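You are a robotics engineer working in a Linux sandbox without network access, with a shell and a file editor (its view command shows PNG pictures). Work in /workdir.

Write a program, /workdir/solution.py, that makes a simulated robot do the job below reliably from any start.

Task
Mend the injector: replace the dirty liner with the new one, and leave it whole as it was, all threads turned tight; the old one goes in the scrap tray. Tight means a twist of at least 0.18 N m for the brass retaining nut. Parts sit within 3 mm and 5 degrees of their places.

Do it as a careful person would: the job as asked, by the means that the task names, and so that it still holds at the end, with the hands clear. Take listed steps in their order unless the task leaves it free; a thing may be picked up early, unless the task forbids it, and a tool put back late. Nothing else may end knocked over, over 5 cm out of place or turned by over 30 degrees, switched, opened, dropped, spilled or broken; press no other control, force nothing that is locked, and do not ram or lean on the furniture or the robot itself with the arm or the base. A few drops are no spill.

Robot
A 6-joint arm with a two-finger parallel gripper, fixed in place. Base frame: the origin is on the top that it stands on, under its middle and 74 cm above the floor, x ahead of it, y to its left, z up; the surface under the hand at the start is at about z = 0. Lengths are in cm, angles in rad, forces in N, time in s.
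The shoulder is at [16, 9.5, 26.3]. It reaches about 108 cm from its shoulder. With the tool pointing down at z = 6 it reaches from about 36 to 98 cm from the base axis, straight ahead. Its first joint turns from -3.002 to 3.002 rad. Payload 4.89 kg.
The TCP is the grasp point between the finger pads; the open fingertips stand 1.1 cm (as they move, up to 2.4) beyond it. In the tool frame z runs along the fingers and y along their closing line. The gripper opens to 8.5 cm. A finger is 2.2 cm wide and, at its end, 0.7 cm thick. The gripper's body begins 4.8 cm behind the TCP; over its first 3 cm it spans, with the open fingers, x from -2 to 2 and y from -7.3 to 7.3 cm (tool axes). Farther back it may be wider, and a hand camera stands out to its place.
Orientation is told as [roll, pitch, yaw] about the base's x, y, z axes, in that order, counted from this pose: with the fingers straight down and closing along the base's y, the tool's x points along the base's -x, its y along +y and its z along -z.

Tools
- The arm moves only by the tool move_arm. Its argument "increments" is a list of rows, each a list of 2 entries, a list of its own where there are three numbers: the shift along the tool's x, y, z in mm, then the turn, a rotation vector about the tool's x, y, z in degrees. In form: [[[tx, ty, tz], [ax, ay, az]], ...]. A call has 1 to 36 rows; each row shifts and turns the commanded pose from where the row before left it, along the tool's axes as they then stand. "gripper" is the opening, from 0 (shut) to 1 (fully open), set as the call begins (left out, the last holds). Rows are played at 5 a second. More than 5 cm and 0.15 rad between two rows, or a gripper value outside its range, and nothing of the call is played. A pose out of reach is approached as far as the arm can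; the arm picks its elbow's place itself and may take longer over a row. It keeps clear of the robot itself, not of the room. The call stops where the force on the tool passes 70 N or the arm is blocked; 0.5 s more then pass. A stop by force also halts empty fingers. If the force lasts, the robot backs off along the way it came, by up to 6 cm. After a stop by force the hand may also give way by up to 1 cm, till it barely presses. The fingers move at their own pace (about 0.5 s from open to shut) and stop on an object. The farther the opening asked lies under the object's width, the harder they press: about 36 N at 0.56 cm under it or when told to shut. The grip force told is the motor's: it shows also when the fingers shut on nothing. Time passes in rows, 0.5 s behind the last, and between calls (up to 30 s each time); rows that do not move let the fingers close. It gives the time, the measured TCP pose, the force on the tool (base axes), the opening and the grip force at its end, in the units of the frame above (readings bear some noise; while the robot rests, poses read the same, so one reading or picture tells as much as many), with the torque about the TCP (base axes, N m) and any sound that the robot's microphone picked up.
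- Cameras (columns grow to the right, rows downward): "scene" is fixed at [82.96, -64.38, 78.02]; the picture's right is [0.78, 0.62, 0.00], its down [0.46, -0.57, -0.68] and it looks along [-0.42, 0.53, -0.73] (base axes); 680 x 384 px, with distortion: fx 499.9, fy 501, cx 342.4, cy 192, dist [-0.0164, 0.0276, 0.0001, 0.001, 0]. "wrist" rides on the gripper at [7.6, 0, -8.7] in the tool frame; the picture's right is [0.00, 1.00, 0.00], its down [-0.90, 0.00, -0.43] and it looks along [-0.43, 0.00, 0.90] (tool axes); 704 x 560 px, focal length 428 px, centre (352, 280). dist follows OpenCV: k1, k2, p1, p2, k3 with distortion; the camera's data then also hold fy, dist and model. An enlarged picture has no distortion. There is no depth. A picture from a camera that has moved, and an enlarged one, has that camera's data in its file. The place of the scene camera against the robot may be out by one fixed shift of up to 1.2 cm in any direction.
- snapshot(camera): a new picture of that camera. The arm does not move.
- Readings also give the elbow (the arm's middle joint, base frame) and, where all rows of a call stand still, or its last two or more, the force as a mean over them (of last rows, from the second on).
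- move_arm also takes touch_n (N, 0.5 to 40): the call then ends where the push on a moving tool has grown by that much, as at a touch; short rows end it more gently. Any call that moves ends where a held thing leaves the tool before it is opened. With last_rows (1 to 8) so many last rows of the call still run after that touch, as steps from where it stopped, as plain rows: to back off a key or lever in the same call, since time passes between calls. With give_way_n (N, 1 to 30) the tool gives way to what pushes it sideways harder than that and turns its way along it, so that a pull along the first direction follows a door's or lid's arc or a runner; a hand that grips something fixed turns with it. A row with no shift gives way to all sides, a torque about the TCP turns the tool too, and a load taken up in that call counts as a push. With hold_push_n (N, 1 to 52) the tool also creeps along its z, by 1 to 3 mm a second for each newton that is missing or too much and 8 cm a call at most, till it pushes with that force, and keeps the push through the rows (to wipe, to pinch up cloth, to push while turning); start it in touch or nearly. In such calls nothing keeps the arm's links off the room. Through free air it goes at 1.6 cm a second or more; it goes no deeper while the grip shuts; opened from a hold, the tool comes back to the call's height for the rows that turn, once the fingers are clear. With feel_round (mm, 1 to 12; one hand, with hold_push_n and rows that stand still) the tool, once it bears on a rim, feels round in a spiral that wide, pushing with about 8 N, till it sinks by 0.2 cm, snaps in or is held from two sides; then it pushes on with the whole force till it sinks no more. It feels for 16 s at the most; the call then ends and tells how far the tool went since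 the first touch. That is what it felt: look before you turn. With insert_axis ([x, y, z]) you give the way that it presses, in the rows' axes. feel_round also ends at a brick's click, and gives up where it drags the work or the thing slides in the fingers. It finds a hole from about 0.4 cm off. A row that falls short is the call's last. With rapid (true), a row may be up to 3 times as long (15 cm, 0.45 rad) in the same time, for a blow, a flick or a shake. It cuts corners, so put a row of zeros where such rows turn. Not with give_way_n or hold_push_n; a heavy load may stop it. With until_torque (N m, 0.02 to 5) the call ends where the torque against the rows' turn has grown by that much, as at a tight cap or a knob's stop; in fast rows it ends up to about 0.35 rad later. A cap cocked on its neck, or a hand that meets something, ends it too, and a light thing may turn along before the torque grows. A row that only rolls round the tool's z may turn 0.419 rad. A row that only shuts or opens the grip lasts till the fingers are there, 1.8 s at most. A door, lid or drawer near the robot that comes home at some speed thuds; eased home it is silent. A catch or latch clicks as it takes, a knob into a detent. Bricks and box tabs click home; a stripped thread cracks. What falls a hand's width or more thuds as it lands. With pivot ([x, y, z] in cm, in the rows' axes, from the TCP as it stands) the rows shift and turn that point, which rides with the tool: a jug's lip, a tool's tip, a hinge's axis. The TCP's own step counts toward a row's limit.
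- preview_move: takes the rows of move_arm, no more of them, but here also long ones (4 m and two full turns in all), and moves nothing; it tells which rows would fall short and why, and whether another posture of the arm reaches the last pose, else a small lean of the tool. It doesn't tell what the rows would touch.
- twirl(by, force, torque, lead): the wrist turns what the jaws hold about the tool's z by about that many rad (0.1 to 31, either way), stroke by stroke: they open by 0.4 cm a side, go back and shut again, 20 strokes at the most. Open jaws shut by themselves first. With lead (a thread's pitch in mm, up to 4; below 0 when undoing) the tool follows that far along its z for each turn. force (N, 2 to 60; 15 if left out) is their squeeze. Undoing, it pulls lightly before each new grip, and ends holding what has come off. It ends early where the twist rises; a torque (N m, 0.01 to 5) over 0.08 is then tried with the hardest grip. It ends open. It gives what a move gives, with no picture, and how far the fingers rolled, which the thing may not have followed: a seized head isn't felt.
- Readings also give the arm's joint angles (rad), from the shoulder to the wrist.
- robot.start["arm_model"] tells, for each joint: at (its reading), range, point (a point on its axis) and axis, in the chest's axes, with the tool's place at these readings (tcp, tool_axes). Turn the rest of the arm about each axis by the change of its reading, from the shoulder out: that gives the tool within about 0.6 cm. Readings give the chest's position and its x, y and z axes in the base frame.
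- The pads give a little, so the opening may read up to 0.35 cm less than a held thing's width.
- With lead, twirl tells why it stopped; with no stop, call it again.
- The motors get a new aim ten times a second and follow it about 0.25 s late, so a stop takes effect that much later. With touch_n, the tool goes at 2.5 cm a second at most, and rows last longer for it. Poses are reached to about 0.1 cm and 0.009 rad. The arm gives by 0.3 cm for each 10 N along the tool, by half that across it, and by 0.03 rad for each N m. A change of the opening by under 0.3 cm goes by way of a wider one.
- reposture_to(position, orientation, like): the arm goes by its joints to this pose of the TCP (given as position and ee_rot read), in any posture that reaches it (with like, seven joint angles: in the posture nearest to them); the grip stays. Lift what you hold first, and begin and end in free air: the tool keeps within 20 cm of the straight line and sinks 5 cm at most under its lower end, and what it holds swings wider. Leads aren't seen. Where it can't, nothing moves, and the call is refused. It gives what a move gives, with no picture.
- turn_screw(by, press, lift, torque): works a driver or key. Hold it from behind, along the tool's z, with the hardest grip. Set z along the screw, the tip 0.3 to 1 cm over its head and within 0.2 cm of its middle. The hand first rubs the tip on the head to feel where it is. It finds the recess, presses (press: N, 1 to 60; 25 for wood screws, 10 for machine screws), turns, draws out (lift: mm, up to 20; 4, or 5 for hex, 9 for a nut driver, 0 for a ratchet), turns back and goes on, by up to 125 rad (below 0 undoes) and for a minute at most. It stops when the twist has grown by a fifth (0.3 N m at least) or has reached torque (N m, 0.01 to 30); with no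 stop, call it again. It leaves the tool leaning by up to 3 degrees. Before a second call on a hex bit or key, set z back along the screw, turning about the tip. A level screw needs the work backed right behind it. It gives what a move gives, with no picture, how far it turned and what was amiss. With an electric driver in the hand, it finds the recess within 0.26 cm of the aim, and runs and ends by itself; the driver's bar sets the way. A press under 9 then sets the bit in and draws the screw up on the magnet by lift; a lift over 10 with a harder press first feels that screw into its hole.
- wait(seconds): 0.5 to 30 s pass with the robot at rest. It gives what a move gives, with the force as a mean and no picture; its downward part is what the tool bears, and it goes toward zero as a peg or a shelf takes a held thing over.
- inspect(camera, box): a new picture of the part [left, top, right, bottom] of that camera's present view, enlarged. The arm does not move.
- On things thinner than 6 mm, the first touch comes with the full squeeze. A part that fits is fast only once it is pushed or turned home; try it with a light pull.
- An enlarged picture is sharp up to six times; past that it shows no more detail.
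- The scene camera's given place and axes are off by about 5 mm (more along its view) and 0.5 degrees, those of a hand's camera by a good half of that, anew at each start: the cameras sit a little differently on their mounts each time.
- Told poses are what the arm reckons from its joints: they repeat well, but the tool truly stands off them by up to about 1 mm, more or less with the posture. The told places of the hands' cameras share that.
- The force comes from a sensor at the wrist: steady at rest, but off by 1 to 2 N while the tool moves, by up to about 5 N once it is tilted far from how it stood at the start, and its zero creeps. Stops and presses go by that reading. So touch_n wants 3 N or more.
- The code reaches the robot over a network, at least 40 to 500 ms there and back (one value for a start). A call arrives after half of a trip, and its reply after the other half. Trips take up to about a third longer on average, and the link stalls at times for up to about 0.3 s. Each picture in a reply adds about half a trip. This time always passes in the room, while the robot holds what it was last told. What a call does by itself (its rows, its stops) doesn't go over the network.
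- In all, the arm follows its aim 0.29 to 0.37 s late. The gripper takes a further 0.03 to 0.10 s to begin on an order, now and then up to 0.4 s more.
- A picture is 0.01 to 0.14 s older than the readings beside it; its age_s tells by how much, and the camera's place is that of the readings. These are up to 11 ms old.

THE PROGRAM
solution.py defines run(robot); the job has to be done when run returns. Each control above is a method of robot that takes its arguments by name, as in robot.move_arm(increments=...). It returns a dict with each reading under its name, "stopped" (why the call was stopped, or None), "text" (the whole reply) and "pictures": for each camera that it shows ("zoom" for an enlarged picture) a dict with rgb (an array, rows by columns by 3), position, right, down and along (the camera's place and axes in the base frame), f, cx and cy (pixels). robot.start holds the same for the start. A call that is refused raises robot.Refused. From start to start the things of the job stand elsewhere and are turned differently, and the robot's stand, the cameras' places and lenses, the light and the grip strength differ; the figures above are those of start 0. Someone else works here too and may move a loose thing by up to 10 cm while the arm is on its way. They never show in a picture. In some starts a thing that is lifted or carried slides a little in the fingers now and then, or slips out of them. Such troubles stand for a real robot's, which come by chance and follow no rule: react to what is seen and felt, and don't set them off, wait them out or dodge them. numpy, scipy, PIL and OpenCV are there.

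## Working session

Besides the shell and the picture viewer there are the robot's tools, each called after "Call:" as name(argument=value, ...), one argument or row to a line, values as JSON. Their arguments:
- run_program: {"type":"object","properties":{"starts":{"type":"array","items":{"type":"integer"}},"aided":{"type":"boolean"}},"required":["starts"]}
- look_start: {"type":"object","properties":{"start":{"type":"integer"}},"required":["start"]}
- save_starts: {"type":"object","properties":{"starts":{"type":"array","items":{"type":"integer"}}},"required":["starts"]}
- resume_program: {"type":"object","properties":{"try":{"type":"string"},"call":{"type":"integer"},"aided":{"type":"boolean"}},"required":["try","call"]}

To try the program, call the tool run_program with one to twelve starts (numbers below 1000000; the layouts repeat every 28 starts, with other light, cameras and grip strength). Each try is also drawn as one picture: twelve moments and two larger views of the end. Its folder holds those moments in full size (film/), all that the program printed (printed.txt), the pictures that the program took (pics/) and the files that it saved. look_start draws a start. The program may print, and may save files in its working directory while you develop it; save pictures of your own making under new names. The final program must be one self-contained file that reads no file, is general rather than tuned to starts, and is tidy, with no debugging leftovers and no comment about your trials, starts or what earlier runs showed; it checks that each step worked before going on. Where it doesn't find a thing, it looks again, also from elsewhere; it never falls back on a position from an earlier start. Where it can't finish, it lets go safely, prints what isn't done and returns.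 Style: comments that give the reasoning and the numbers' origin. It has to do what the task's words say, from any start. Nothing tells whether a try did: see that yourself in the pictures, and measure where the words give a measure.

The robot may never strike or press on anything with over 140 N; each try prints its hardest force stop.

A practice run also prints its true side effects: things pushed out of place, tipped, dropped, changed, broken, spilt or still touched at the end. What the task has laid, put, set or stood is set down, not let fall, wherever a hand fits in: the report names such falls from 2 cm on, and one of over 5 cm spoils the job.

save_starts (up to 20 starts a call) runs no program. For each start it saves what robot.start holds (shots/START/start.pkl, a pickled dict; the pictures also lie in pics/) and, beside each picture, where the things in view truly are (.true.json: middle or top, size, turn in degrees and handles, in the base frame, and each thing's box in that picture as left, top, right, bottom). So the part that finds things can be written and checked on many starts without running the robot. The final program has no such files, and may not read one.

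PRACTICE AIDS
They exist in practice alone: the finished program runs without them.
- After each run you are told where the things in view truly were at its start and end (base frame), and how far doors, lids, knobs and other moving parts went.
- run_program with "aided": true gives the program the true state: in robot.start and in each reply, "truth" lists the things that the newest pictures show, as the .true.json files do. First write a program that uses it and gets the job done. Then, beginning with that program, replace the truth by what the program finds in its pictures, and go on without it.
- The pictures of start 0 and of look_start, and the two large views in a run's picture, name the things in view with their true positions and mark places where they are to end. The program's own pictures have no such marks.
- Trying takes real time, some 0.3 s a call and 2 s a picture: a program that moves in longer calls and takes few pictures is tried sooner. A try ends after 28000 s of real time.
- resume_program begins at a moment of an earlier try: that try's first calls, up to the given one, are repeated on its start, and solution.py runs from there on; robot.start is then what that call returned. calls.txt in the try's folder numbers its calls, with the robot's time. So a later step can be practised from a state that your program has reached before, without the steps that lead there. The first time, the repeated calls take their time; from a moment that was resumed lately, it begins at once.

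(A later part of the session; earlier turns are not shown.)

```bash
cd /workdir && ls && cat src/10_head.py src/20_shapes.py src/30_vision.py
```

```text
build.sh
collect.py
dat.py
dev.py
drop.py
e1.py
e2.py
e3.py
e4.py
e5.py
e6.py
ed.py
ev.py
ex.py
m2.py
mdbg.py
mk.sh
mock.py
mont.py
move.py
my
ov.py
ov2.py
pics
pics.py
plan.py
reach.py
rep.sh
runs
sh.py
shots
slides.py
solution.py
src
src_v1
src_v2
src_v3
start0
steps.py
t1.py
t10.py
t2.py
t3.py
t4.py
t5.py
t6.py
t7.py
t8.py
t9.py
tw.py
xlib.py
"""Replace the liner of the injector.

The leaflet builds the injector up as liner, septum head (with its green cap),
brass nut.  So the nut is undone and parked, the head is parked with the cap left
tight on it, the dirty liner is laid in the scrap tray, and the new liner, the head
and the nut go back in that order.  Every part is looked for anew before it is
gripped or fitted, since loose things may be moved or slip from the fingers.

Lengths are in cm and angles in rad.  Sizes were measured in enlarged pictures.
"""
from contextlib import suppress
from dataclasses import dataclass, replace
from itertools import product

import cv2
import numpy as np
from scipy.optimize import least_squares
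from scipy.spatial import KDTree
from scipy.spatial.transform import Rotation

X, Y, UP = np.eye(3)


class Trouble(Exception):
    """A step went wrong in a way that a new look and another try may mend."""


class Slipped(Trouble):
    """The held part has left the fingers."""


class NoWay(Trouble):
    """No pose of the hand for the purpose is both clear and in reach."""


def unit(v):
    return v / np.linalg.norm(v, axis=-1, keepdims=True)


def norm(v):
    return float(np.linalg.norm(v))


def wrap(angle):
    return (angle + np.pi) % (2 * np.pi) - np.pi


def turned(rotvec):
    return Rotation.from_rotvec(rotvec).as_matrix()


def heading(yaw):
    return np.array([np.cos(yaw), np.sin(yaw), 0.0])


def at_height(p, z):
    return np.array([p[0], p[1], z], float)


def apart(p, q):
    """Distance between two points as seen from above."""
    return norm(p[:2] - q[:2])


def distance(cloud, p):
    return np.linalg.norm(cloud - p, axis=1).min(initial=np.inf)


def ring(radius, z, n=20):
    return np.array([radius * heading(a) + z * UP for a in np.arange(n) * 2 * np.pi / n])


def grid(middle, half, step):
    """A level table of points round a middle."""
    steps = step * np.arange(-round(half / step), round(half / step) + 1)
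    return middle + steps[:, None, None] * X + steps[:, None] * Y


# ------------------------------------------------------------------ the parts

# Heights over the work top.
COLLAR, TUBES = 5.7, 7.3                # the stand's steel collar and copper tubes
SOCKET = 4.4                            # the post in which the new liner stands
SEAT = 8.8                              # the injector's top face, on which the head sits
NUT_TIGHT, NUT_FREE = 8.3, 8.9          # the nut's foot when tight, and on top of its thread
LINER_HOME, LINER_SPARE = 2.6, 1.0      # a liner's foot in the injector, and on its board
PITCH = 0.2                             # of the nut's thread


@dataclass(frozen=True)
class Slab:
    """A flat, oblong thing on the work top."""
    name: str
    length: float
    width: float
    height: float
    floor: float            # height at which things rest on it

    def outside(self, offsets, yaw):
        """How far points, counted from its middle, lie outside of its outline."""
        return np.maximum(np.abs(offsets @ heading(yaw)) - self.length / 2,
                          np.abs(offsets @ heading(yaw + np.pi / 2)) - self.width / 2)


STAND = Slab('stand', 13.0, 10.0, 1.2, 1.2)
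BOARD = Slab('liner board', 11.0, 8.0, 1.0, 1.0)
TRAY = Slab('scrap tray', 14.0, 10.0, 2.4, 0.4)
FITTINGS = np.array([[4.4, 2.55, 0.0], [-4.4, 2.55, 0.0]])     # the tubes' feet on the stand


@dataclass(frozen=True)
class Shape:
    """A round part, with heights counted from its foot."""
    name: str
    solids: tuple           # (radius, bottom, top) of the cylinders that hide edges
    rings: tuple            # (radius, height) of the circular edges
    sides: tuple = ()       # (radius, bottom, top) of the walls whose outline shows
    colour: str = ''        # the colour that it is first picked out by,
    mark: float = 0.0       # the height of that colour's middle
    area: tuple = ()        # and the least and most cm2 of it that a picture shows
    sure: float = 0.35      # least edge score; a fit to the wrong place gets about 0.2
    sure_fallen: float = 0.38   # the same where the best of all poses is taken
    width: float = 0.0      # between the fingers
    hold: float = 0.0       # height of the TCP when it is taken from above
    waist: float = 0.0      # height of the pads' corner when it is taken lying
    entry: float = 0.0      # height over the work top at which its foot is clear of the injector
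    home: float = 0.0       # and at which it comes to rest there

    @property
    def length(self):
        return max(z for _, z in self.rings)

    @property
    def opening(self):
        """Of the fingers round it: 0.8 cm of room on each side."""
        return self.width + 1.6


# The holds keep the fingertips 0.25 cm above the nut's foot, well above the head's
# flange and just above the liner's O-ring, so each can be seated before it is let go.
NUT = Shape('brass nut', solids=((1.7, 0, 1.6),),
            rings=((1.7, 1.6), (0.94, 1.6), (1.76, 0.06), (1.22, 0)),
            sides=((1.78, 0.1, 1.5),),
            colour='brass', mark=0.8, area=(3.0, 16.0), sure=0.45,
            width=3.55, hold=2.5, waist=1.65, entry=SEAT + 4.0, home=NUT_FREE)
HEAD = Shape('septum head', solids=((1.15, 0, 0.3), (0.9, 0.3, 2.95), (0.77, 2.95, 4.0)),
             rings=((0.295, 4.0), (0.78, 4.0), (0.84, 3.0), (1.16, 0.3), (1.16, 0)),
             sides=((0.9, 0.3, 2.95), (0.85, 3.0, 3.9)),
             colour='green', mark=3.55, area=(0.6, 4.5), sure_fallen=0.34,
             width=1.8, hold=3.3, waist=2.2, entry=LINER_HOME + 7.85, home=SEAT)
# A glass tube with an O-ring 6.33 cm up and a band from 6.85 to 7.25 cm.
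LINER = Shape('new liner', solids=((0.315, 0, 7.85), (0.46, 6.27, 6.4)),
              rings=((0.49, 6.33), (0.315, 6.45), (0.315, 6.85), (0.315, 7.25),
                     (0.315, 7.85), (0.2, 7.85), (0.315, 0)),
              sides=((0.315, 0, 7.85),),
              colour='red', mark=7.05, area=(0.02, 0.6), sure=0.3,
              width=0.63, hold=8.98, waist=7.3, entry=SEAT, home=LINER_HOME)
# The dirty one shows no band, and its O-ring splits the brown patch in two.
OLD_LINER = replace(LINER, name='dirty liner', colour='brown', mark=3.1, area=(0.7, 7.0),
                    rings=((0.49, 6.33), (0.315, 6.22), (0.315, 6.45), (0.315, 7.85), (0.315, 0)),
                    sure_fallen=0.45)

# What shows of the parts where something else is round them.
CAP = replace(HEAD, rings=HEAD.rings[:3], sides=((0.9, 1.5, 2.95), (0.85, 3.0, 3.9)))
NUT_ON = replace(NUT, solids=NUT.solids + ((0.9, 1.6, 4.5),))
SPARE = replace(LINER, rings=LINER.rings[:-1], sides=((0.315, 3.6, 7.85),))
# The injector's top face, whose height counts as the foot: empty, and with a liner in it.
BORE = Shape('injector', solids=(), rings=((0.36, -0.1), (0.46, 0), (1.17, 0)))
LINED = Shape('injector', solids=((0.315, 0, 1.65), (0.46, 0.07, 0.2)),
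              rings=((1.17, 0), (0.49, 0.13), (0.315, 0.25), (0.315, 0.65), (0.315, 1.05),
                     (0.315, 1.65), (0.2, 1.65)),
              sides=((0.315, 0.25, 1.65),), sure=0.3)
NEWLY_LINED = replace(LINED, colour=LINER.colour, mark=0.85, area=LINER.area)
STILL_LINED = replace(LINED, colour=OLD_LINER.colour, mark=0.95, area=(0.15, 1.5))


@dataclass
class Pose:
    foot: np.ndarray
    axis: np.ndarray
    score: float = 0.0

    def at(self, height):
        return self.foot + height * self.axis

    def seen_from(self, p, axes):
        return Pose(axes.T @ (self.foot - p), axes.T @ self.axis, self.score)

    def carried_by(self, p, axes):
        return Pose(p + axes @ self.foot, axes @ self.axis)


# --------------------------------------------------------------------- seeing

# OpenCV hue (0 to 180) from and to, least saturation, least brightness.
COLOURS = {'green': (55, 82, 80, 35), 'brass': (17, 34, 60, 35), 'red': (168, 6, 70, 40),
           'yellow': (17, 34, 120, 70), 'brown': (2, 17, 45, 18)}


class View:
    """A picture with its camera; mount is the camera's error in its own axes."""

    def __init__(self, raw, mount=np.zeros(6)):
        self.rgb = np.ascontiguousarray(raw['rgb'])
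        self.f = np.array([raw['f'], raw.get('fy', raw['f'])])
        self.centre = np.array([raw['cx'], raw['cy']])
        self.told = (np.array(raw['position'], float),
                     np.column_stack([raw['right'], raw['down'], raw['along']]))
        self.remount(mount)
        self.tensors = {}

    def remount(self, mount):
        eye, axes = self.told
        self.eye, self.axes = eye + axes @ mount[:3], axes @ turned(mount[3:])

    def pixel(self, points):
        q = (points - self.eye) @ self.axes
        return self.centre + self.f * q[..., :2] / np.maximum(q[..., 2:], 1e-3)

    def ray(self, pixel):
        return unit(self.axes @ np.append((pixel - self.centre) / self.f, 1))

    def on_level(self, pixel, z):
        ray = self.ray(pixel)
        return self.eye + ray * (z - self.eye[2]) / ray[2]

    def scale(self, point):
        """Pixels per cm at a point."""
        return self.f[0] / max((point - self.eye) @ self.axes[:, 2], 1.0)

    def shows(self, points):
        uv = self.pixel(points)
        return np.all((uv > 1) & (uv < np.array(self.rgb.shape[1::-1]) - 2), axis=-1)

    def sample(self, image, points):
        """Values of an image of this view at a table of points; 0 outside of it."""
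        uv = np.clip(self.pixel(points), -9, 9999).astype(np.float32)
        return cv2.remap(image, uv, None, cv2.INTER_LINEAR)

    def mask(self, colour):
        hue, sat, val = cv2.split(cv2.cvtColor(cv2.GaussianBlur(self.rgb, (0, 0), 0.7),
                                               cv2.COLOR_RGB2HSV))
        low, high, least_sat, least_val = COLOURS[colour]
        in_hue = (hue.astype(int) - low) % 180 <= (high - low) % 180
        return (in_hue & (sat >= least_sat) & (val >= least_val)).astype(np.uint8)

    def blobs(self, colour):
        """Middle pixel and area of each patch of a colour, the largest first."""
        _, _, stats, middles = cv2.connectedComponentsWithStats(self.mask(colour))
        found = zip(middles[1:], stats[1:, cv2.CC_STAT_AREA])
        return sorted((blob for blob in found if blob[1] >= 3), key=lambda blob: -blob[1])

    def bare(self):
        """Mask of the blue work top, whose tint is learnt from the picture itself."""
        logs = np.log(cv2.GaussianBlur(self.rgb, (0, 0), 1.2).astype(np.float32) + 4)
        red, green, blue = cv2.split(logs)
        blueness, greenness = blue - red, green - (red + blue) / 2
        likely = (blueness > 0.2) & (np.abs(greenness) < 0.15) & (blue > np.log(70))
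        if likely.mean() < 0.03:
            return np.zeros_like(red)
        return ((np.abs(blueness / np.median(blueness[likely]) - 1.15) < 0.45)
                & (np.abs(greenness - np.median(greenness[likely])) < 0.07)
                & (green > np.median(green[likely]) - 0.7)).astype(np.float32)

    def tensor(self, blur):
        """Colour structure tensor, scaled so that a step edge gives its contrast squared."""
        blur = max(round(blur * 2) / 2, 1.0)
        if blur not in self.tensors:
            lab = cv2.cvtColor(self.rgb.astype(np.float32) / 255, cv2.COLOR_RGB2Lab)
            lab = cv2.GaussianBlur(lab, (0, 0), blur) * (2.5 * blur / 8)
            gx, gy = cv2.Sobel(lab, -1, 1, 0), cv2.Sobel(lab, -1, 0, 1)
            self.tensors[blur] = np.dstack([(gx * gx).sum(2), 2 * (gx * gy).sum(2),
                                            (gy * gy).sum(2)])
        return self.tensors[blur]


def outline(shape, pose, view):
    """Points and tangents of the part's edges that the view can show."""
    towards = view.eye - pose.foot
    height = towards @ pose.axis
    out = towards - height * pose.axis + 1e-6
    frame = np.array([unit(out), np.cross(pose.axis, unit(out)), pose.axis])
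    points, tangents = [], []
    for r, z in shape.rings:
        a = np.linspace(0, 2 * np.pi, int(20 + 20 * r), endpoint=False)
        points.append(np.column_stack([r * np.cos(a), r * np.sin(a), 0 * a + z]))
        tangents.append(np.column_stack([-np.sin(a), np.cos(a), 0 * a]))
    for r, bottom, top in shape.sides:
        z = np.arange(bottom + 0.1, top, 0.25)
        a = np.arccos(min(r / norm(out), 1.0))
        for side in (a, -a) if a > 0 else ():
            points.append(r * heading(side) + z[:, None] * UP)
            tangents.append(np.tile(UP, (len(z), 1)))
    points, tangents = np.vstack(points), np.vstack(tangents)
    sight = np.array([norm(out), 0, height]) - points
    nearest = -(points * sight)[:, :2].sum(1) / (sight[:, :2] ** 2).sum(1)
    seen = view.shows(pose.foot + points @ frame)
    for r, bottom, top in shape.solids:
        # A solid, shrunk a little to spare its own edges, hides what lies behind it.
        ends = (np.array([[bottom + 0.02], [top - 0.02]]) - points[:, 2]) / (sight[:, 2] + 1e-9)
        first, last = np.clip(np.sort(ends, axis=0), 0, 1)
        closest = points + np.clip(nearest, first, last)[:, None] * sight
        seen &= (first >= last) | (np.hypot(closest[:, 0], closest[:, 1]) > r - 0.02)
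    return pose.foot + points[seen] @ frame, tangents[seen] @ frame


def edge_scores(shape, pose, views, pivot, moves, blur):
    """How well the edges show (0 to 1) after each small move [shift, turn about pivot]."""
    total = np.zeros(len(moves))
    for view in views:
        points, tangents = outline(shape, pose, view)
        if len(points) < 20:
            continue
        along = unit(view.pixel(points + 0.01 * tangents) - view.pixel(points) + 1e-9)
        across = np.column_stack([along[:, 1] ** 2, -along.prod(1), along[:, 0] ** 2])
        moved = points + moves[:, None, :3] + np.cross(moves[:, None, 3:], points - pivot)
        tensor = view.sample(view.tensor(blur * view.scale(pivot)), moved)
        contrast = np.sqrt(np.maximum((tensor * across).sum(2), 0))
        # Saturating at about 10 Lab units keeps one strong false edge from winning.
        total += (contrast / (contrast + 10)).mean(1)
    return total / len(views)


def fit(shape, views, guess, freedom, pivot=None, seeds=4):
    """The pose near guess whose edges match the views best.

    Each row of freedom is a move [shift, turn about pivot] of one standard deviation.
    The best of many random poses are refined on ever less blurred edges, each round
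    drawing from the spread of the best tenth of the round before.
    """
    rng = np.random.default_rng(0)
    freedom = np.array(freedom, float)
    pivot = guess.at(shape.mark) if pivot is None else pivot

    def placed(draw):
        move = draw @ freedom
        turn = turned(move[3:])
        return Pose(pivot + move[:3] + turn @ (guess.foot - pivot), turn @ guess.axis)

    def rated(draws, middle, blur):
        scores = edge_scores(shape, placed(middle), views, pivot + (middle @ freedom)[:3],
                             (draws - middle) @ freedom, blur)
        return scores - 0.002 * (draws ** 2).sum(1)    # a tie goes to the guess

    n = len(freedom)
    draws = rng.normal(size=(500 * n, n))
    draws = draws[np.argsort(-rated(draws, np.zeros(n), 0.05))]
    results = []
    while len(results) < seeds and len(draws):
        middle, spread = draws[0], 0.3 ** 2 * np.eye(n)
        draws = draws[np.linalg.norm(draws - middle, axis=1) > 0.6]
        for blur in (0.04, 0.03, 0.03, 0.015, 0.015, 0.015, 0.015):
            batch = rng.multivariate_normal(middle, spread, 60 * n)
            best = batch[np.argsort(-rated(batch, middle, blur))[:6 * n]]
            spread = 1.5 * (best - middle).T @ (best - middle) / len(best) + 1e-6 * np.eye(n)
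            middle = best.mean(0)
        results.append(placed(middle))
        results[-1].score = rated(middle[None], middle, 0.015)[0]
    return max(results, key=lambda pose: pose.score)


def shifts(size, *directions):
    return [np.append(size * d, np.zeros(3)) for d in directions]


def turns(size, *axes):
    return [np.append(np.zeros(3), size * a) for a in axes]


def crossing(view_a, pixel_a, view_b, pixel_b):
    """Where two lines of sight come closest, and how far apart they are there."""
    a, b = view_a.ray(pixel_a), view_b.ray(pixel_b)
    s, t = np.linalg.lstsq(np.column_stack([a, -b]), view_b.eye - view_a.eye, rcond=None)[0]
    p, q = view_a.eye + s * a, view_b.eye + t * b
    return (p + q) / 2, norm(p - q)


def spot_injector(view):
    """The whole injector: a green cap over a ring of brass (on the leaflet that is under 0.3)."""
    brass = view.mask('brass').astype(np.float32)
    for pixel, area in view.blobs('green'):
        cap = at_height(view.on_level(pixel, SEAT + HEAD.mark), 0)
        around = cap + np.array([ring(1.5, 9.2), ring(1.5, 9.9)])
        if (0.8 < area / view.scale(cap + 12 * UP) ** 2 < 5
                and view.sample(brass, around).mean() > 0.45):
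            return at_height(cap, SEAT)
    return None


def spot_slab(view, slab, near, least):
    """Middle and yaw of a slab: its colour just inside the outline, bare top just outside.

    A slab in full view scores about 0.9; one grey slab taken for the other, up to 0.73.
    """
    cells = grid(at_height(near, 0.7 * slab.height), 39.0, 0.3)
    bare, yellow = view.bare(), view.mask('yellow').astype(np.float32)
    inside, around = (1 - bare) * (1 - yellow), bare
    if slab is TRAY:    # the fingers may hide a third of it; wooden floor scores under 0.5
        inside, around, least = yellow, (1 - yellow + bare) / 2, least - 0.2
    inside, around = view.sample(inside, cells), view.sample(around, cells)
    best, found = least, None
    for yaw in np.radians(np.arange(0, 180, 5)):
        out = slab.outside(grid(0 * X, 9.6, 0.3), yaw)
        inner, outer = np.abs(out + 0.6) < 0.4, np.abs(out - 0.85) < 0.4
        score = (cv2.filter2D(inside, -1, inner / inner.sum(), borderType=cv2.BORDER_CONSTANT)
                 * cv2.filter2D(around, -1, outer / outer.sum(), borderType=cv2.BORDER_CONSTANT))
        if score.max() > best:
            best, found = score.max(), (at_height(cells.reshape(-1, 3)[score.argmax()], 0), yaw)
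    if found and slab is STAND:
        # The brass fittings tell which way round it stands.
        middle, yaw = found
        brass = view.mask('brass').astype(np.float32)
        sides = [view.sample(brass, middle + (FITTINGS @ turned(-a * UP))[:, None] + ring(0.4, 1.9))
                 for a in (yaw, yaw + np.pi)]
        found = middle, yaw + np.pi * (sides[1].sum() > sides[0].sum())
    return found


def candidates(shape, view_a, view_b):
    """Places where patches of a part's colour and size in two views are the same thing."""
    places = []
    patches_b = view_b.blobs(shape.colour)[:40]
    for pixel_a, area_a in view_a.blobs(shape.colour)[:40]:
        for pixel_b, area_b in patches_b:
            place, miss = crossing(view_a, pixel_a, view_b, pixel_b)
            sizes = area_a / view_a.scale(place) ** 2, area_b / view_b.scale(place) ** 2
            if (miss < 0.7 and -1.0 < place[2] < 16
                    and all(shape.area[0] < size < shape.area[1] for size in sizes)):
                places.append(place)
    return places


def patch(shape, view, mark):
    """The patch of a part's colour and size that lies nearest to a place, at its height."""
    places = [view.on_level(pixel, mark[2]) for pixel, area in view.blobs(shape.colour)
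              if shape.area[0] < area / view.scale(mark) ** 2 < shape.area[1]]
    return min(places, key=lambda place: apart(place, mark), default=None)


def standing(shape, view, foot):
    """The pose of an upright part whose height is known, if the view shows it near there."""
    if shape.colour:
        mark = patch(shape, view, foot + shape.mark * UP)
        if mark is None:
            return None
        foot = mark - shape.mark * UP
    pose = fit(shape, [view], Pose(foot, UP), shifts(0.25, X, Y))
    return pose if pose.score > shape.sure else None


def mounting(views, marks, error):
    """The camera's mounting error, the cap's foot and the worst miss, from views of the cap.

    The misses are weighed by what is to be expected: the given error for a sighting,
    3 mm and 0.3 degrees for the mounting, and 0.7 mm for the cap's height.
    """
    pixels = [view.pixel(mark) for view, mark in zip(views, marks)]

    def misses(values):
        mark, sights = values[6:], []
        for view, pixel in zip(views, pixels):
            view.remount(values[:6])
            sights.append((view.pixel(mark) - pixel) / view.scale(mark))
        return np.concatenate([np.ravel(sights) / error, values[:3] / 0.3, values[3:6] / 0.005,
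                               [(mark[2] - SEAT - CAP.mark) / 0.07]])

    best = least_squares(misses, np.append(np.zeros(6), marks[-1])).x
    return best[:6], at_height(best[6:], SEAT), np.abs(misses(best)).max()


def all_poses(shape, views, mark):
    """Fits of a part as standing, leaning, lying and upside down, in every direction."""
    for tilt in np.radians([0, 35, 65, 90, 115, 145, 180]):
        for way in ring(1.0, 0, 1 + int(15.5 * np.sin(tilt))):
            axis, side = np.cos(tilt) * UP + np.sin(tilt) * way, np.cross(UP, way)
            across = side, np.cross(axis, side)
            freedom = shifts(0.3, axis) + shifts(0.15, *across) + turns(0.1, *across)
            yield fit(shape, views, Pose(mark - shape.mark * axis, axis), freedom, seeds=1)
```

```bash
cd /workdir && cat src/40_arm.py src/50_bench.py
```

```text
# --------------------------------------------------------------------- moving

DOWN = np.diag([-1.0, 1.0, -1.0])           # tool axes at orientation [0, 0, 0]
CAMERA = np.array([7.6, 0.0, -8.7])         # the wrist camera, in the tool frame
CAMERA_AXES = np.column_stack([Y, [-0.902, 0, -0.431], [-0.431, 0, 0.902]])
FULL_OPENING = 8.5
WRIST_TURN = 2.8                            # usable part of the last joint's +-3.05 rad
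STILL = [[0.0, 0.0, 0.0], [0.0, 0.0, 0.0]]


def hand_axes(yaw, lean=0.0):
    """Tool axes; a lean over 0 brings the wrist towards the yaw and the camera on top."""
    return turned(yaw * UP) @ DOWN @ turned(lean * Y)


def yaw_of(axes):
    return np.arctan2(-axes[0, 1], axes[1, 1])


def bearing(p):
    """The first joint's angle with the upright hand at p.

    By the arm's model that joint stands at x = 6 and the wrist 13.4 cm beside the arm.
    """
    reach = np.hypot(p[0] - 6, p[1])
    return np.arctan2(p[1], p[0] - 6) - np.arcsin(min(13.4 / reach, 1.0))


def fingertips(opening):
    """How far the fingertips stand beyond the TCP: they swing on links of 5.7 cm."""
    return 2.4 - 0.92 * (5.7 - np.sqrt(5.7 ** 2 - (opening / 2 - 0.5) ** 2))


def path(p0, axes0, p1, axes1, step, turn=0.13):
    """Poses along a straight line; the yaw goes the way round that the last joint allows."""
    yaw0, yaw1 = yaw_of(axes0), yaw_of(axes1)
    swing = (wrap(bearing(p1) - bearing(p0))
             + wrap(yaw1 - bearing(p1)) - wrap(yaw0 - bearing(p0)))
    tilt = Rotation.from_matrix(axes0.T @ turned(-swing * UP) @ axes1).as_rotvec()
    n = int(np.ceil(max(norm(p1 - p0) / step, (abs(swing) + norm(tilt)) / turn, 1)))
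    return [(p0 + s * (p1 - p0), turned(s * swing * UP) @ axes0 @ turned(s * tilt))
            for s in np.linspace(0, 1, n + 1)]


def rows_along(poses):
    return [[(10 * a0.T @ (p1 - p0)).tolist(),
             Rotation.from_matrix(a0.T @ a1).as_rotvec(degrees=True).tolist()]
            for (p0, a0), (p1, a1) in zip(poses, poses[1:])]


class Arm:
    """Absolute moves, grips and calibrated pictures on top of the robot's calls."""

    def __init__(self, robot):
        self.robot = robot
        self.mount = np.zeros(6)
        self.width = 0.0        # of the part in the fingers; 0 while they are empty
        self.read(robot.start)
        # Rows count from the commanded pose, which the arm reaches to about 1 mm.
        self.aim, self.aim_axes = self.p, self.axes

    def read(self, reply):
        self.p = np.array(reply['position'], float)
        self.axes = Rotation.from_euler('xyz', reply['ee_rot']).as_matrix() @ DOWN
        self.force = np.array(reply.get('mean force', reply['contact_force']), float)
        self.twist = reply['wrist_torque'][2]
        self.gap = reply['finger_gap']
        self.wrist = reply['joint angles'][-1]
        self.stopped = reply['stopped']

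    def play(self, rows, **options):
        """Runs rows till they end or are stopped."""
        for first in range(0, len(rows), 36):
            self.read(self.robot.move_arm(increments=rows[first:first + 36], **options))
            if self.stopped:
                self.aim, self.aim_axes = self.p, self.axes
                break

    def check_hold(self):
        if self.width and self.gap < max(self.width - 0.45, 0.25):
            self.width = 0.0
            raise Slipped('the part slipped from the fingers')

    def move(self, p, axes=None, step=4.0, touch=None, opening=None):
        """Goes straight to a pose.  With touch (N), tells whether a touch ended the move."""
        axes = self.aim_axes if axes is None else axes
        start, start_axes = self.aim, self.aim_axes
        options = {} if touch is None else {'touch_n': touch}
        if opening is not None:
            options['gripper'] = opening / FULL_OPENING
        self.aim, self.aim_axes = p, axes
        self.play(rows_along(path(start, start_axes, p, axes, step)), **options)
        if self.stopped and self.width:
            self.pause()        # fingers that have lost their part need time to shut
        self.check_hold()
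        if touch and self.aim is not p:
            # After a touch the command lies on the line, as far along as the tool got.
            way = unit(p - start)
            self.aim, self.aim_axes = start + way * (way @ (self.p - start)), axes
            return True
        if self.aim is not p or norm(self.p - p) > 0.6:
            self.aim, self.aim_axes = self.p, self.axes
            raise Trouble(f'the hand did not get to {np.round(p, 1)}')
        return False

    def shift(self, by, **options):
        return self.move(self.aim + by, **options)

    def settle(self, point, target, tries=6):
        """Brings a point of the tool frame over a target, to 0.4 mm if the joints let it."""
        for _ in range(tries):
            error = at_height(target - self.p - self.axes @ point, 0)
            if norm(error) < 0.04:
                break
            self.shift(0.7 * error)

    def roll(self, angle, advance=0.0, step=0.4, **options):
        """Turns about the tool's z (clockwise from above) and advances along it."""
        n = int(np.ceil(abs(angle) / step))
        self.aim = self.aim + advance * self.aim_axes[:, 2]
        self.aim_axes = self.aim_axes @ turned(angle * UP)
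        self.play([[[0.0, 0.0, 10 * advance / n], [0.0, 0.0, np.degrees(angle) / n]]] * n,
                  **options)
        self.check_hold()
        return bool(self.stopped)

    def pause(self):
        self.play([STILL] * 2)

    def open(self, opening):
        self.width = 0.0
        self.play([STILL], gripper=opening / FULL_OPENING)

    def grip(self, width, name):
        """Shuts with the full force; the opening then tells whether it is on the part."""
        before = self.gap
        self.play([STILL] * 2, gripper=0.0)
        shut = self.gap
        if abs(shut - width) > min(0.3, width / 4):
            self.open(before)
            raise Trouble(f'the fingers shut to {shut} cm, not on the {name}')
        self.width = width

    def ease(self):
        """Gives way to a side load: the arm yields 0.015 cm for each newton across it."""
        side = at_height(self.force, 0)
        if norm(side) > 2.5:
            self.shift(0.015 * side)
        return norm(side) > 2.5

    def reaches(self, poses):
        """Whether the arm can go from where it is through these poses."""
        poses = [(self.aim, self.aim_axes), *poses]
        for step in (2, 3, 5, 8, 15, 40):       # as finely as the 36 rows of a preview allow
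            rows = [row for (p0, a0), (p1, a1) in zip(poses, poses[1:])
                    for row in rows_along(path(p0, a0, p1, a1, step, 0.2 + step / 20))]
            if len(rows) <= 36:
                break
        try:
            return 'would fall short' not in self.robot.preview_move(increments=rows)['text']
        except self.robot.Refused:
            return False

    def snapshot(self):
        return View(self.robot.snapshot(camera='wrist')['pictures']['wrist'], self.mount)

    def zoom(self, point, size):
        """An enlarged wrist picture, size cm high at the point; six times at the most."""
        whole = self.robot.start['pictures']['wrist']
        frame = np.array(whole['rgb'].shape[1::-1], float)
        q = CAMERA_AXES.T @ (self.axes.T @ (point - self.p) - CAMERA)
        half = frame / 2 * np.clip(size * whole['f'] / max(q[2], 1.0) / frame[1], 1 / 6, 1)
        middle = np.clip(frame / 2 + whole['f'] * q[:2] / max(q[2], 1.0), half, frame - half)
        box = [int(v) for v in (*(middle - half), *(middle + half))]
        return View(self.robot.inspect(camera='wrist', box=box)['pictures']['zoom'], self.mount)


# -------------------------------------------------------------- keeping clear

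TALL = 27.0     # the leaflet's height, which is assumed for everything not seen to be lower


def hand_boxes(opening):
    """The hand as boxes in the tool frame, each the from and to of x, |y| and z."""
    tip, half = fingertips(opening), opening / 2
    return np.array([
        [[-1.1, 1.1], [half, half + 0.8], [tip - 3.8, tip]],            # pads
        [[-1.1, 1.1], [half, half + 1.5], [tip - 3.8, tip - 1.2]],      # their backs
        [[-1.8, 1.8], [half, half + 3.0], [-4.8, tip - 3.5]],           # links
        [[-2.0, 2.0], [0, 5.5 + 0.42 * half], [-7.8, -4.8]],            # knuckles
        [[-4.0, 4.0], [0, 5.5 + 0.42 * half], [-11.0, -7.8]],           # body
        [[-4.8, 4.8], [0, 4.8], [-30.0, -11.0]],                        # wrist
        [[3.0, 10.2], [0, 2.5], [-13.5, -7.5]]])                        # camera


def lowest(axes, opening):
    """For each box of the hand, the height of its lowest corner over the TCP."""
    boxes = hand_boxes(opening)
    boxes[:, 1, 0] = -boxes[:, 1, 1]
    return (boxes * axes[2][:, None]).min(2).sum(1)


def post(place, radius, bottom, top):
    """Points on an upright cylinder."""
    levels = np.linspace(bottom, top, int((top - bottom) / 0.7) + 2)
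    return at_height(place, 0) + np.vstack([ring(radius, z, int(6 + 8 * radius)) for z in levels])


class Bench:
    """Point clouds of the known things, and a map of where unknown ones stand."""
    CELL = 0.5

    def __init__(self, middle):
        self.cells = grid(at_height(middle, 0), 55.0, self.CELL)
        self.unseen = np.ones(self.cells.shape[:2], bool)
        self.slabs = {}         # middle and yaw of each
        self.clouds = {}        # by name

    def add(self, view):
        self.unseen &= view.sample(view.bare(), self.cells) < 0.7

    def note_slab(self, slab, middle, yaw):
        self.slabs[slab] = middle, yaw
        self.unseen &= slab.outside(self.cells - middle, yaw) > 2.5     # with its shadow
        points = grid(0 * X, 7.0, 0.5).reshape(-1, 3)
        out = slab.outside(points, 0.0)
        points[:, 2] = np.where(out > -0.4, slab.height, slab.floor)
        parts = [points[out <= 0]]
        if slab is BOARD:
            parts.append(post(0 * X, 1.4, slab.height, SOCKET))
        if slab is STAND:
            parts += [post(foot, 0.7, slab.height, 2.2) for foot in FITTINGS]
            parts.append(post(0 * X, 2.1, slab.height, COLLAR))
            self.clouds['injector'] = post(middle, 1.2, COLLAR, SEAT)
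            # A hand can't come down under a tube, so each counts as a wall.
            self.clouds['tubes'] = np.vstack([post(middle + s * foot, 0.2, slab.height, TUBES)
                                              for foot in FITTINGS @ turned(-yaw * UP)
                                              for s in np.linspace(0.3, 1, 6)])
        self.clouds[slab.name] = middle + np.vstack(parts) @ turned(-yaw * UP)

    def note_part(self, shape, pose):
        frame = Rotation.align_vectors([pose.axis], [UP])[0].as_matrix()
        body = post(0 * X, shape.solids[0][0], 0, shape.length)
        self.clouds[shape.name] = pose.foot + body @ frame.T

    def support(self, place):
        """The height at which a thing rests at this place."""
        return max([slab.floor for slab, (middle, yaw) in self.slabs.items()
                    if slab.outside(place - middle, yaw) < 0], default=0.0)

    def tall(self):
        """The cells of unknown things.  Specks and thin lines are grain or shadows."""
        return cv2.morphologyEx(self.unseen.astype(np.uint8), cv2.MORPH_OPEN, np.ones((9, 9))) > 0

    def room(self, free):
        """For each cell, how far the nearest one is that is not free."""
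        closed = cv2.morphologyEx(free.astype(np.uint8), cv2.MORPH_CLOSE, np.ones((3, 3)))
        return self.CELL * cv2.distanceTransform(closed, cv2.DIST_L2, 5)

    def obstacles(self, near, without=(), floor=0.0):
        close = np.linalg.norm(self.cells - at_height(near, 0), axis=2) < 40
        columns = self.cells[::4, ::4][(self.tall() & close)[::4, ::4]]
        points = np.vstack([columns + z * UP for z in np.linspace(1, TALL, 8)]
                           + [cloud for name, cloud in self.clouds.items() if name not in without])
        return points[points[:, 2] > floor + 0.05]


def clearance(obstacles, p, axes, opening):
    """The least distance from the hand to the obstacles and, but for the fingers, the top."""
    q = (obstacles - p) @ axes
    q = q[(np.abs(q[:, :2]) < 15).all(1) & (q[:, 2] < 8)]
    q[:, 1] = np.abs(q[:, 1])
    boxes = hand_boxes(opening)[:, None]
    outside = np.maximum(np.maximum(boxes[..., 0] - q, q - boxes[..., 1]), 0)
    gaps = np.linalg.norm(outside, axis=2)
    return min(gaps.min(initial=5.0), p[2] + lowest(axes, opening)[3:].min())


def folding(p, axes):
    """How much nearer than 38 cm the wrist comes to the first joint's axis.

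    By preview_move, the arm meets its own body from 36 to 26 cm on, as it is turned.
    """
    return max(38 - apart(p - 24.2 * axes[:, 2], 6 * X), 0)


def link_clearance(obstacles, p, axes):
    """The same for the two wrist joints beside the hand, as balls of 6.5 cm radius.

    By the arm's model they lie 24 cm behind the TCP: one 10 cm aside, the next 12.7 cm on.
    """
    behind = p - 24.2 * axes[:, 2]
    across = heading(bearing(behind) + np.pi / 2)
    first = behind + 10 * unit(np.cross(across, axes[:, 2]))
    balls = np.array([first, first - 12.7 * across])
    nearest = np.linalg.norm(obstacles[:, None] - balls, axis=2).min(initial=30.0)
    return min(nearest, first[2]) - 6.5
```

```bash
cd /workdir && cat src/60_job.py; cat build.sh
```

```text
# ---------------------------------------------------------- finding the things

HIGH = 32.0         # TCP height that clears the leaflet
GUARD = 10.0        # N: a move among the things ends at such a touch


class Scout:
    """Gets the hand about the bench and keeps track of where the things are."""

    def __init__(self, robot):
        self.robot = robot
        self.arm = Arm(robot)
        self.bench = None
        self.seat = None        # middle of the injector's top face
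        self.top = CAP          # what the injector shows there at present
        self.places = {}        # the loose parts' last known poses
        self.lost = set()       # parts that have left the fingers unbidden since
        self.held = None        # the part in the fingers
        self.grasp = None       # and its pose in the tool frame
        self.chosen = None      # the pose of the hand that was picked last
        self.shunned = []       # picked poses after which something went wrong

    def held_pose(self):
        return self.grasp.carried_by(self.arm.p, self.arm.axes)

    def hang(self, axes):
        """How far the hand, and what it holds, reach below the TCP."""
        depth = -lowest(axes, self.arm.gap).min()
        if self.held:
            ends = [axes @ self.grasp.at(z) for z in (0, self.held.length)]
            aslant = norm((axes @ self.grasp.axis)[:2])
            depth = max(depth, aslant * self.held.width / 2 - min(end[2] for end in ends))
        return depth

    def over_all(self, axes):
        """The TCP height at which hand and load pass over the injector and all lower things."""
        stack = HEAD.length + NUT.length if self.lost else self.top.length
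        return SEAT + stack + 1.2 + self.hang(axes)

    def route(self, p, axes):
        """Poses that lead up, across above everything on the way, and down.

        Near its own base the arm has few turns of the wrist to spare, so the second
        choice is to make the turn above the injector.
        """
        arm = self.arm
        if apart(arm.aim, p) < 0.5 and np.trace(arm.aim_axes.T @ axes) > 2.99:
            return [(p, axes)] if arm.reaches([(p, axes)]) else None
        obstacles = self.bench.obstacles(p, without=self.bench.clouds)
        for via in ([], [(self.seat, arm.aim_axes), (self.seat, axes)]):
            stops = [(arm.aim, arm.aim_axes), *via, (p, axes)]
            way = [pose for a, b in zip(stops, stops[1:]) for pose in path(*a, *b, 4.0, 0.4)]
            level = max(max(self.over_all(a) for _, a in way), min(arm.aim[2], p[2]))
            while level < HIGH and min(clearance(obstacles, at_height(q, level), a, arm.gap)
                                       for q, a in way[1:-1] or way) < 1.0:
                level += 3
            first = 0 if arm.aim[2] < level - 0.2 else 1
            last = None if p[2] < level - 0.2 else -1
            poses = [(at_height(q, level), a) for q, a in stops[first:last]] + [(p, axes)]
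            if arm.reaches(poses):
                return poses
        return None

    def travel(self, p, axes, opening=None):
        """Follows a route; among the things the hand goes down slowly and with a guard."""
        arm, poses = self.arm, self.route(p, axes)
        if poses is None:
            raise NoWay(f'{np.round(p, 1)} is out of reach')
        for pose in poses[:-1]:
            arm.move(*pose)
        clear = self.over_all(axes)
        if p[2] > clear - 0.3:
            arm.move(p, axes, opening=opening)
            return
        if arm.aim[2] > clear + 0.5:
            arm.move(at_height(p, clear), axes)
        if arm.move(p, axes, opening=opening, touch=GUARD):
            raise Trouble('the hand met something on its way down')

    def choose(self, options, opening, without=(), floor=0.0, least=0.2):
        """Of some (cost, TCP, axes, ...), the one in reach with most room for the least cost."""
        obstacles = self.bench.obstacles(options[0][1] if options else self.seat, without, floor)
        rated = []
        for option in options:
            cost, p, axes = option[:3]
            room, turn = clearance(obstacles, p, axes, opening), wrap(yaw_of(axes) - bearing(p))
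            if room >= least and abs(turn) < WRIST_TURN - 0.1:
                links = np.clip(link_clearance(obstacles, p, axes), -8, 3)
                cost += 0.1 * abs(turn + self.arm.wrist) + 0.2 * folding(p, axes)
                cost += 2 * sum(norm(p - q) < 3 and np.trace(axes.T @ a) > 2.8
                                for q, a in self.shunned)
                rated.append((min(room, 2.5) + 0.4 * links - cost, option))
        for _, option in sorted(rated, key=lambda entry: -entry[0])[:25]:
            if self.route(*option[1:3]):
                self.chosen = option[1:3]
                return option[1:]
        raise NoWay('there is no clear way for the hand')

    def yaws(self, p, n=12):
        """The present turn of the wrist first, then others all round."""
        return bearing(p) - self.arm.wrist + np.arange(n) * 2 * np.pi / n

    def go_above(self, place, aside=0.0, yaw=None):
        """Brings the camera to a safe height, where the fingers don't hide the place."""
        options = [(0.1 * ahead + (0 if yaw is None else abs(wrap(a - yaw))),
                    at_height(place - ahead * heading(a) + aside * heading(a + np.pi / 2), HIGH),
                    hand_axes(a)) for a in self.yaws(place) for ahead in (3, 12)]
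        self.travel(*self.choose(options, self.arm.gap, least=-1))

    def take_in(self, view, near, sought=None):
        """Enters what a picture shows into the map; tells whether the sought slab is in it."""
        self.bench.add(view)
        seen = []
        for slab in (STAND, BOARD, TRAY):
            found = spot_slab(view, slab, near, 0.75 if slab is sought else 0.85)
            if found:
                self.bench.note_slab(slab, *found)
                seen.append(slab)
        if STAND in seen and apart(self.seat, self.bench.slabs[STAND][0]) > 1.0:
            self.seat = at_height(self.bench.slabs[STAND][0], SEAT)
        return sought in seen

    def find_slab(self, slab):
        """Looks from above where a slab last was, then from other sides and all round."""
        near = self.bench.slabs.get(slab, [self.seat])[0]
        for attempt, place in enumerate([near] * 3 + list(near + ring(17.0, 0, 6))):
            with suppress(NoWay):
                yaw = bearing(place) + 1.5 * (-1) ** attempt if attempt else None
                self.go_above(place, yaw=yaw)
                if self.take_in(self.arm.snapshot(), place, slab):
                    return self.bench.slabs[slab]
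        raise Trouble(f'the {slab.name} is nowhere to be seen')

    def survey(self):
        """Finds the injector, calibrates the wrist camera on it and maps the bench."""
        arm = self.arm
        arm.move(at_height(arm.aim, max(arm.aim[2], HIGH)))
        scene = View(self.robot.snapshot(camera='scene')['pictures']['scene'])
        lookouts = [55 * heading(a) for a in sorted(
            np.arange(-1.8, 2.0, 0.6), key=lambda a: abs(a - np.arctan2(arm.p[1], arm.p[0])))]
        for place in [self.seat, spot_injector(scene)] + lookouts:
            if place is None:
                continue
            axes = hand_axes(bearing(place) + np.pi / 2)
            if apart(arm.aim, place) > 40:      # round the robot's own base, not over it
                arm.move(at_height(50 * unit(at_height(arm.aim + place, 0)), HIGH), axes)
            arm.move(at_height(place, HIGH), axes)
            first = arm.snapshot()
            self.seat = spot_injector(first)
            if self.seat is not None:
                break
        else:
            raise Trouble('the injector is nowhere to be seen')
        self.calibrate()
        first.remount(arm.mount)
        self.bench = Bench(self.seat)
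        self.bench.add(scene)
        self.take_in(first, self.seat)
        self.take_in(arm.snapshot(), self.seat, STAND)
        for slab in (STAND, BOARD, TRAY):
            if slab not in self.bench.slabs:
                self.find_slab(slab)
        self.note_spare()

    def calibrate(self):
        """Finds the camera's mounting error (some 3 mm) from views of the cap.

        Opposite turns of the wrist show where the tool's axis runs in the picture; the
        other heights and shifts separate the camera's place from its direction.
        """
        arm, views, marks = self.arm, [], []
        for turn, z, ahead, aside in ((1, 24, 0, 5), (1, 16.5, 0, 0), (0, 16.5, 4, -2),
                                      (-1, 16.5, 0, 0), (-1, 22, -3, -5), (-1, HIGH, 0, 0)):
            axes = hand_axes(bearing(self.seat) + turn * np.pi / 2)
            arm.move(at_height(self.seat, z) + axes @ np.array([ahead, aside, 0]), axes)
            views.append(arm.zoom(self.seat + CAP.mark * UP, 4.5))
            marks.append(patch(CAP, views[-1], self.seat + CAP.mark * UP))
            if marks[-1] is None:
                raise Trouble('lost sight of the green cap')
            self.seat = at_height(marks[-1], SEAT)
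        # The green patches give it to 0.3 mm, and from there the cap's edges to 0.1 mm.
        _, seat, rough_miss = mounting(views, marks, 0.03)
        marks = [fit(CAP, [view], Pose(seat, UP), shifts(0.06, X, Y, UP)).at(CAP.mark)
                 for view in views]
        mount, seat, miss = mounting(views, marks, 0.01)
        if max(rough_miss, miss) > 6:
            raise Trouble('the views of the cap disagree')
        arm.mount, self.seat = mount, seat

    def look_closely(self, shape, foot, axes, opening=None):
        """Looks at an upright part from just above it, past whatever the hand holds."""
        p = at_height(foot, foot[2] + shape.length + 2.0 + self.hang(axes))
        if self.held:
            p -= at_height(axes @ self.grasp.foot + 2.5 * unit(at_height(axes @ CAMERA, 0)), 0)
        self.travel(p, axes, opening)
        return standing(shape, self.arm.zoom(foot + shape.mark * UP, 5.5), foot)

    def locate_stand(self, axes, opening=None):
        """Measures where the injector is now; the stand is loose and may have been moved."""
        for _ in range(4):
            pose = self.look_closely(self.top, self.seat, axes, opening)
            if pose is None:
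                self.seat = at_height(self.find_slab(STAND)[0], SEAT)
                continue
            moved, self.seat = apart(pose.foot, self.seat), pose.foot
            if moved < 0.8:
                return
        raise Trouble('the injector does not look as it should')

    def note_spare(self):
        """The new liner is to be expected within 0.6 cm of its board's middle."""
        self.remember(LINER, Pose(at_height(self.bench.slabs[BOARD][0], LINER_SPARE), UP))

    def remember(self, shape, pose):
        self.places[shape] = pose
        self.bench.note_part(shape, pose)
        self.lost.discard(shape)
        return pose

    def locate(self, shape):
        """Where a loose part is now.  One that stood is first looked for where it stood."""
        for attempt in range(3):
            pose = self.places[shape]
            if shape not in self.lost and pose.axis[2] > 0.99:
                options = [(0, pose.at(shape.hold), hand_axes(a)) for a in self.yaws(pose.foot)]
                try:
                    _, axes = self.choose(options, shape.opening, [shape.name, 'injector'],
                                          pose.foot[2], least=0.05)
                except NoWay:
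                    return self.remember(shape, self.search(shape, pose.foot))
                seen = self.look_closely(SPARE if shape is LINER else shape, pose.foot, axes,
                                         shape.opening)
                if seen:
                    return self.remember(shape, seen)
                if shape is LINER and attempt == 0:
                    self.find_slab(BOARD)
                    self.note_spare()
                    continue
            pose = self.remember(shape, self.search(shape, pose.at(shape.mark)))
            if pose.axis[2] <= 0.99 or self.on_injector(pose):
                return pose
        return pose

    def on_injector(self, pose):
        return pose.axis[2] > 0.8 and apart(pose.foot, self.seat) < 1.2 and pose.foot[2] > 2.0

    def search(self, shape, near):
        """Finds a part wherever it is: right at a place, then from high up and all round."""
        self.bench.clouds.pop(shape.name, None)
        near, tried = at_height(near, SEAT + 1 if apart(near, self.seat) < 2 else 2.0), []
        pose = self.examine(shape, near)
        for attempt, place in enumerate([near] * 2 + list(near + ring(20.0, 0, 6)) + [near]):
            if pose:
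                return pose
            with suppress(NoWay):
                views = []
                for aside in (-5, 5):
                    yaw = bearing(place) + 1.5 * (-1) ** attempt
                    self.go_above(place, aside, yaw_of(self.arm.axes) if views else yaw)
                    views.append(self.arm.zoom(place, 32.0))
                self.take_in(self.arm.snapshot(), place)
                for spot in self.sightings(shape, views, near):
                    if not pose and sum(norm(spot - other) < 1.5 for other in tried) < 2:
                        tried.append(spot)
                        pose = self.examine(shape, spot)
        if pose is None:
            raise Trouble(f'the {shape.name} is nowhere to be seen')
        return pose

    def sightings(self, shape, views, near):
        """The three nearest places at which two views show a part's colour.

        The leaflet has pictures of all the parts, and the tubes are as brown as the old liner.
        """
        tall, tubes = self.bench.cells[self.bench.tall()], self.bench.clouds['tubes']
        spots = [spot for spot in candidates(shape, *views)
                 if distance(tall, at_height(spot, 0)) > 0.5
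                 and (shape is not OLD_LINER or distance(tubes[tubes[:, 2] > 3], spot) > 0.9)]
        return sorted(spots, key=lambda spot: apart(spot, near))[:3]

    def examine(self, shape, place):
        """The full pose of a part near a place, from enlarged pictures of up to four sides.

        In two views a right fit scores from 0.4 up, mostly over 0.5; a wrong one up to 0.44.
        """
        views, yaws, best = [], [], Pose(place, UP)
        with suppress(NoWay):
            while len(views) < 4 and best.score < 0.47:
                options = [(0.15 * z, at_height(place - 2.5 * heading(a), z), hand_axes(a))
                           for a in self.yaws(place) for z in (max(17, place[2] + 8), 24, HIGH)
                           if all(1.0 < abs(wrap(a - other)) for other in yaws)
                           and not (yaws and abs(wrap(a - yaws[-1])) > 2.4)]
                self.travel(*self.choose(options, self.arm.gap, least=1.5))
                yaws.append(yaw_of(self.arm.axes))
                views.append(self.arm.zoom(place, max(2.2 * shape.length, 12.0)))
                spots = self.sightings(shape, views[-2:], place) if len(views) > 1 else []
                for pose in (pose for spot in spots for pose in all_poses(shape, views[-2:], spot)):
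                    # Only the stand can hold a part up in the air.
                    low = min(pose.foot[2], pose.at(shape.length)[2])
                    if (pose.score > best.score and low > -0.4
                            and (low < 3 or apart(pose.foot, self.seat) < 4)):
                        best, place = pose, pose.at(shape.length / 2)
        if best.score < shape.sure_fallen:
            return None
        floor = self.bench.support(best.foot)
        if best.axis[2] > 0.98 and abs(best.foot[2] - floor) < 0.5:
            return Pose(at_height(best.foot, floor), UP)
        return best

cd /workdir; cat src/[0-9]*.py > solution.py; [ "$1" = final ] || cat dev.py $@ >> solution.py; python3 -c "import ast;ast.parse(open('solution.py').read())"; date
```

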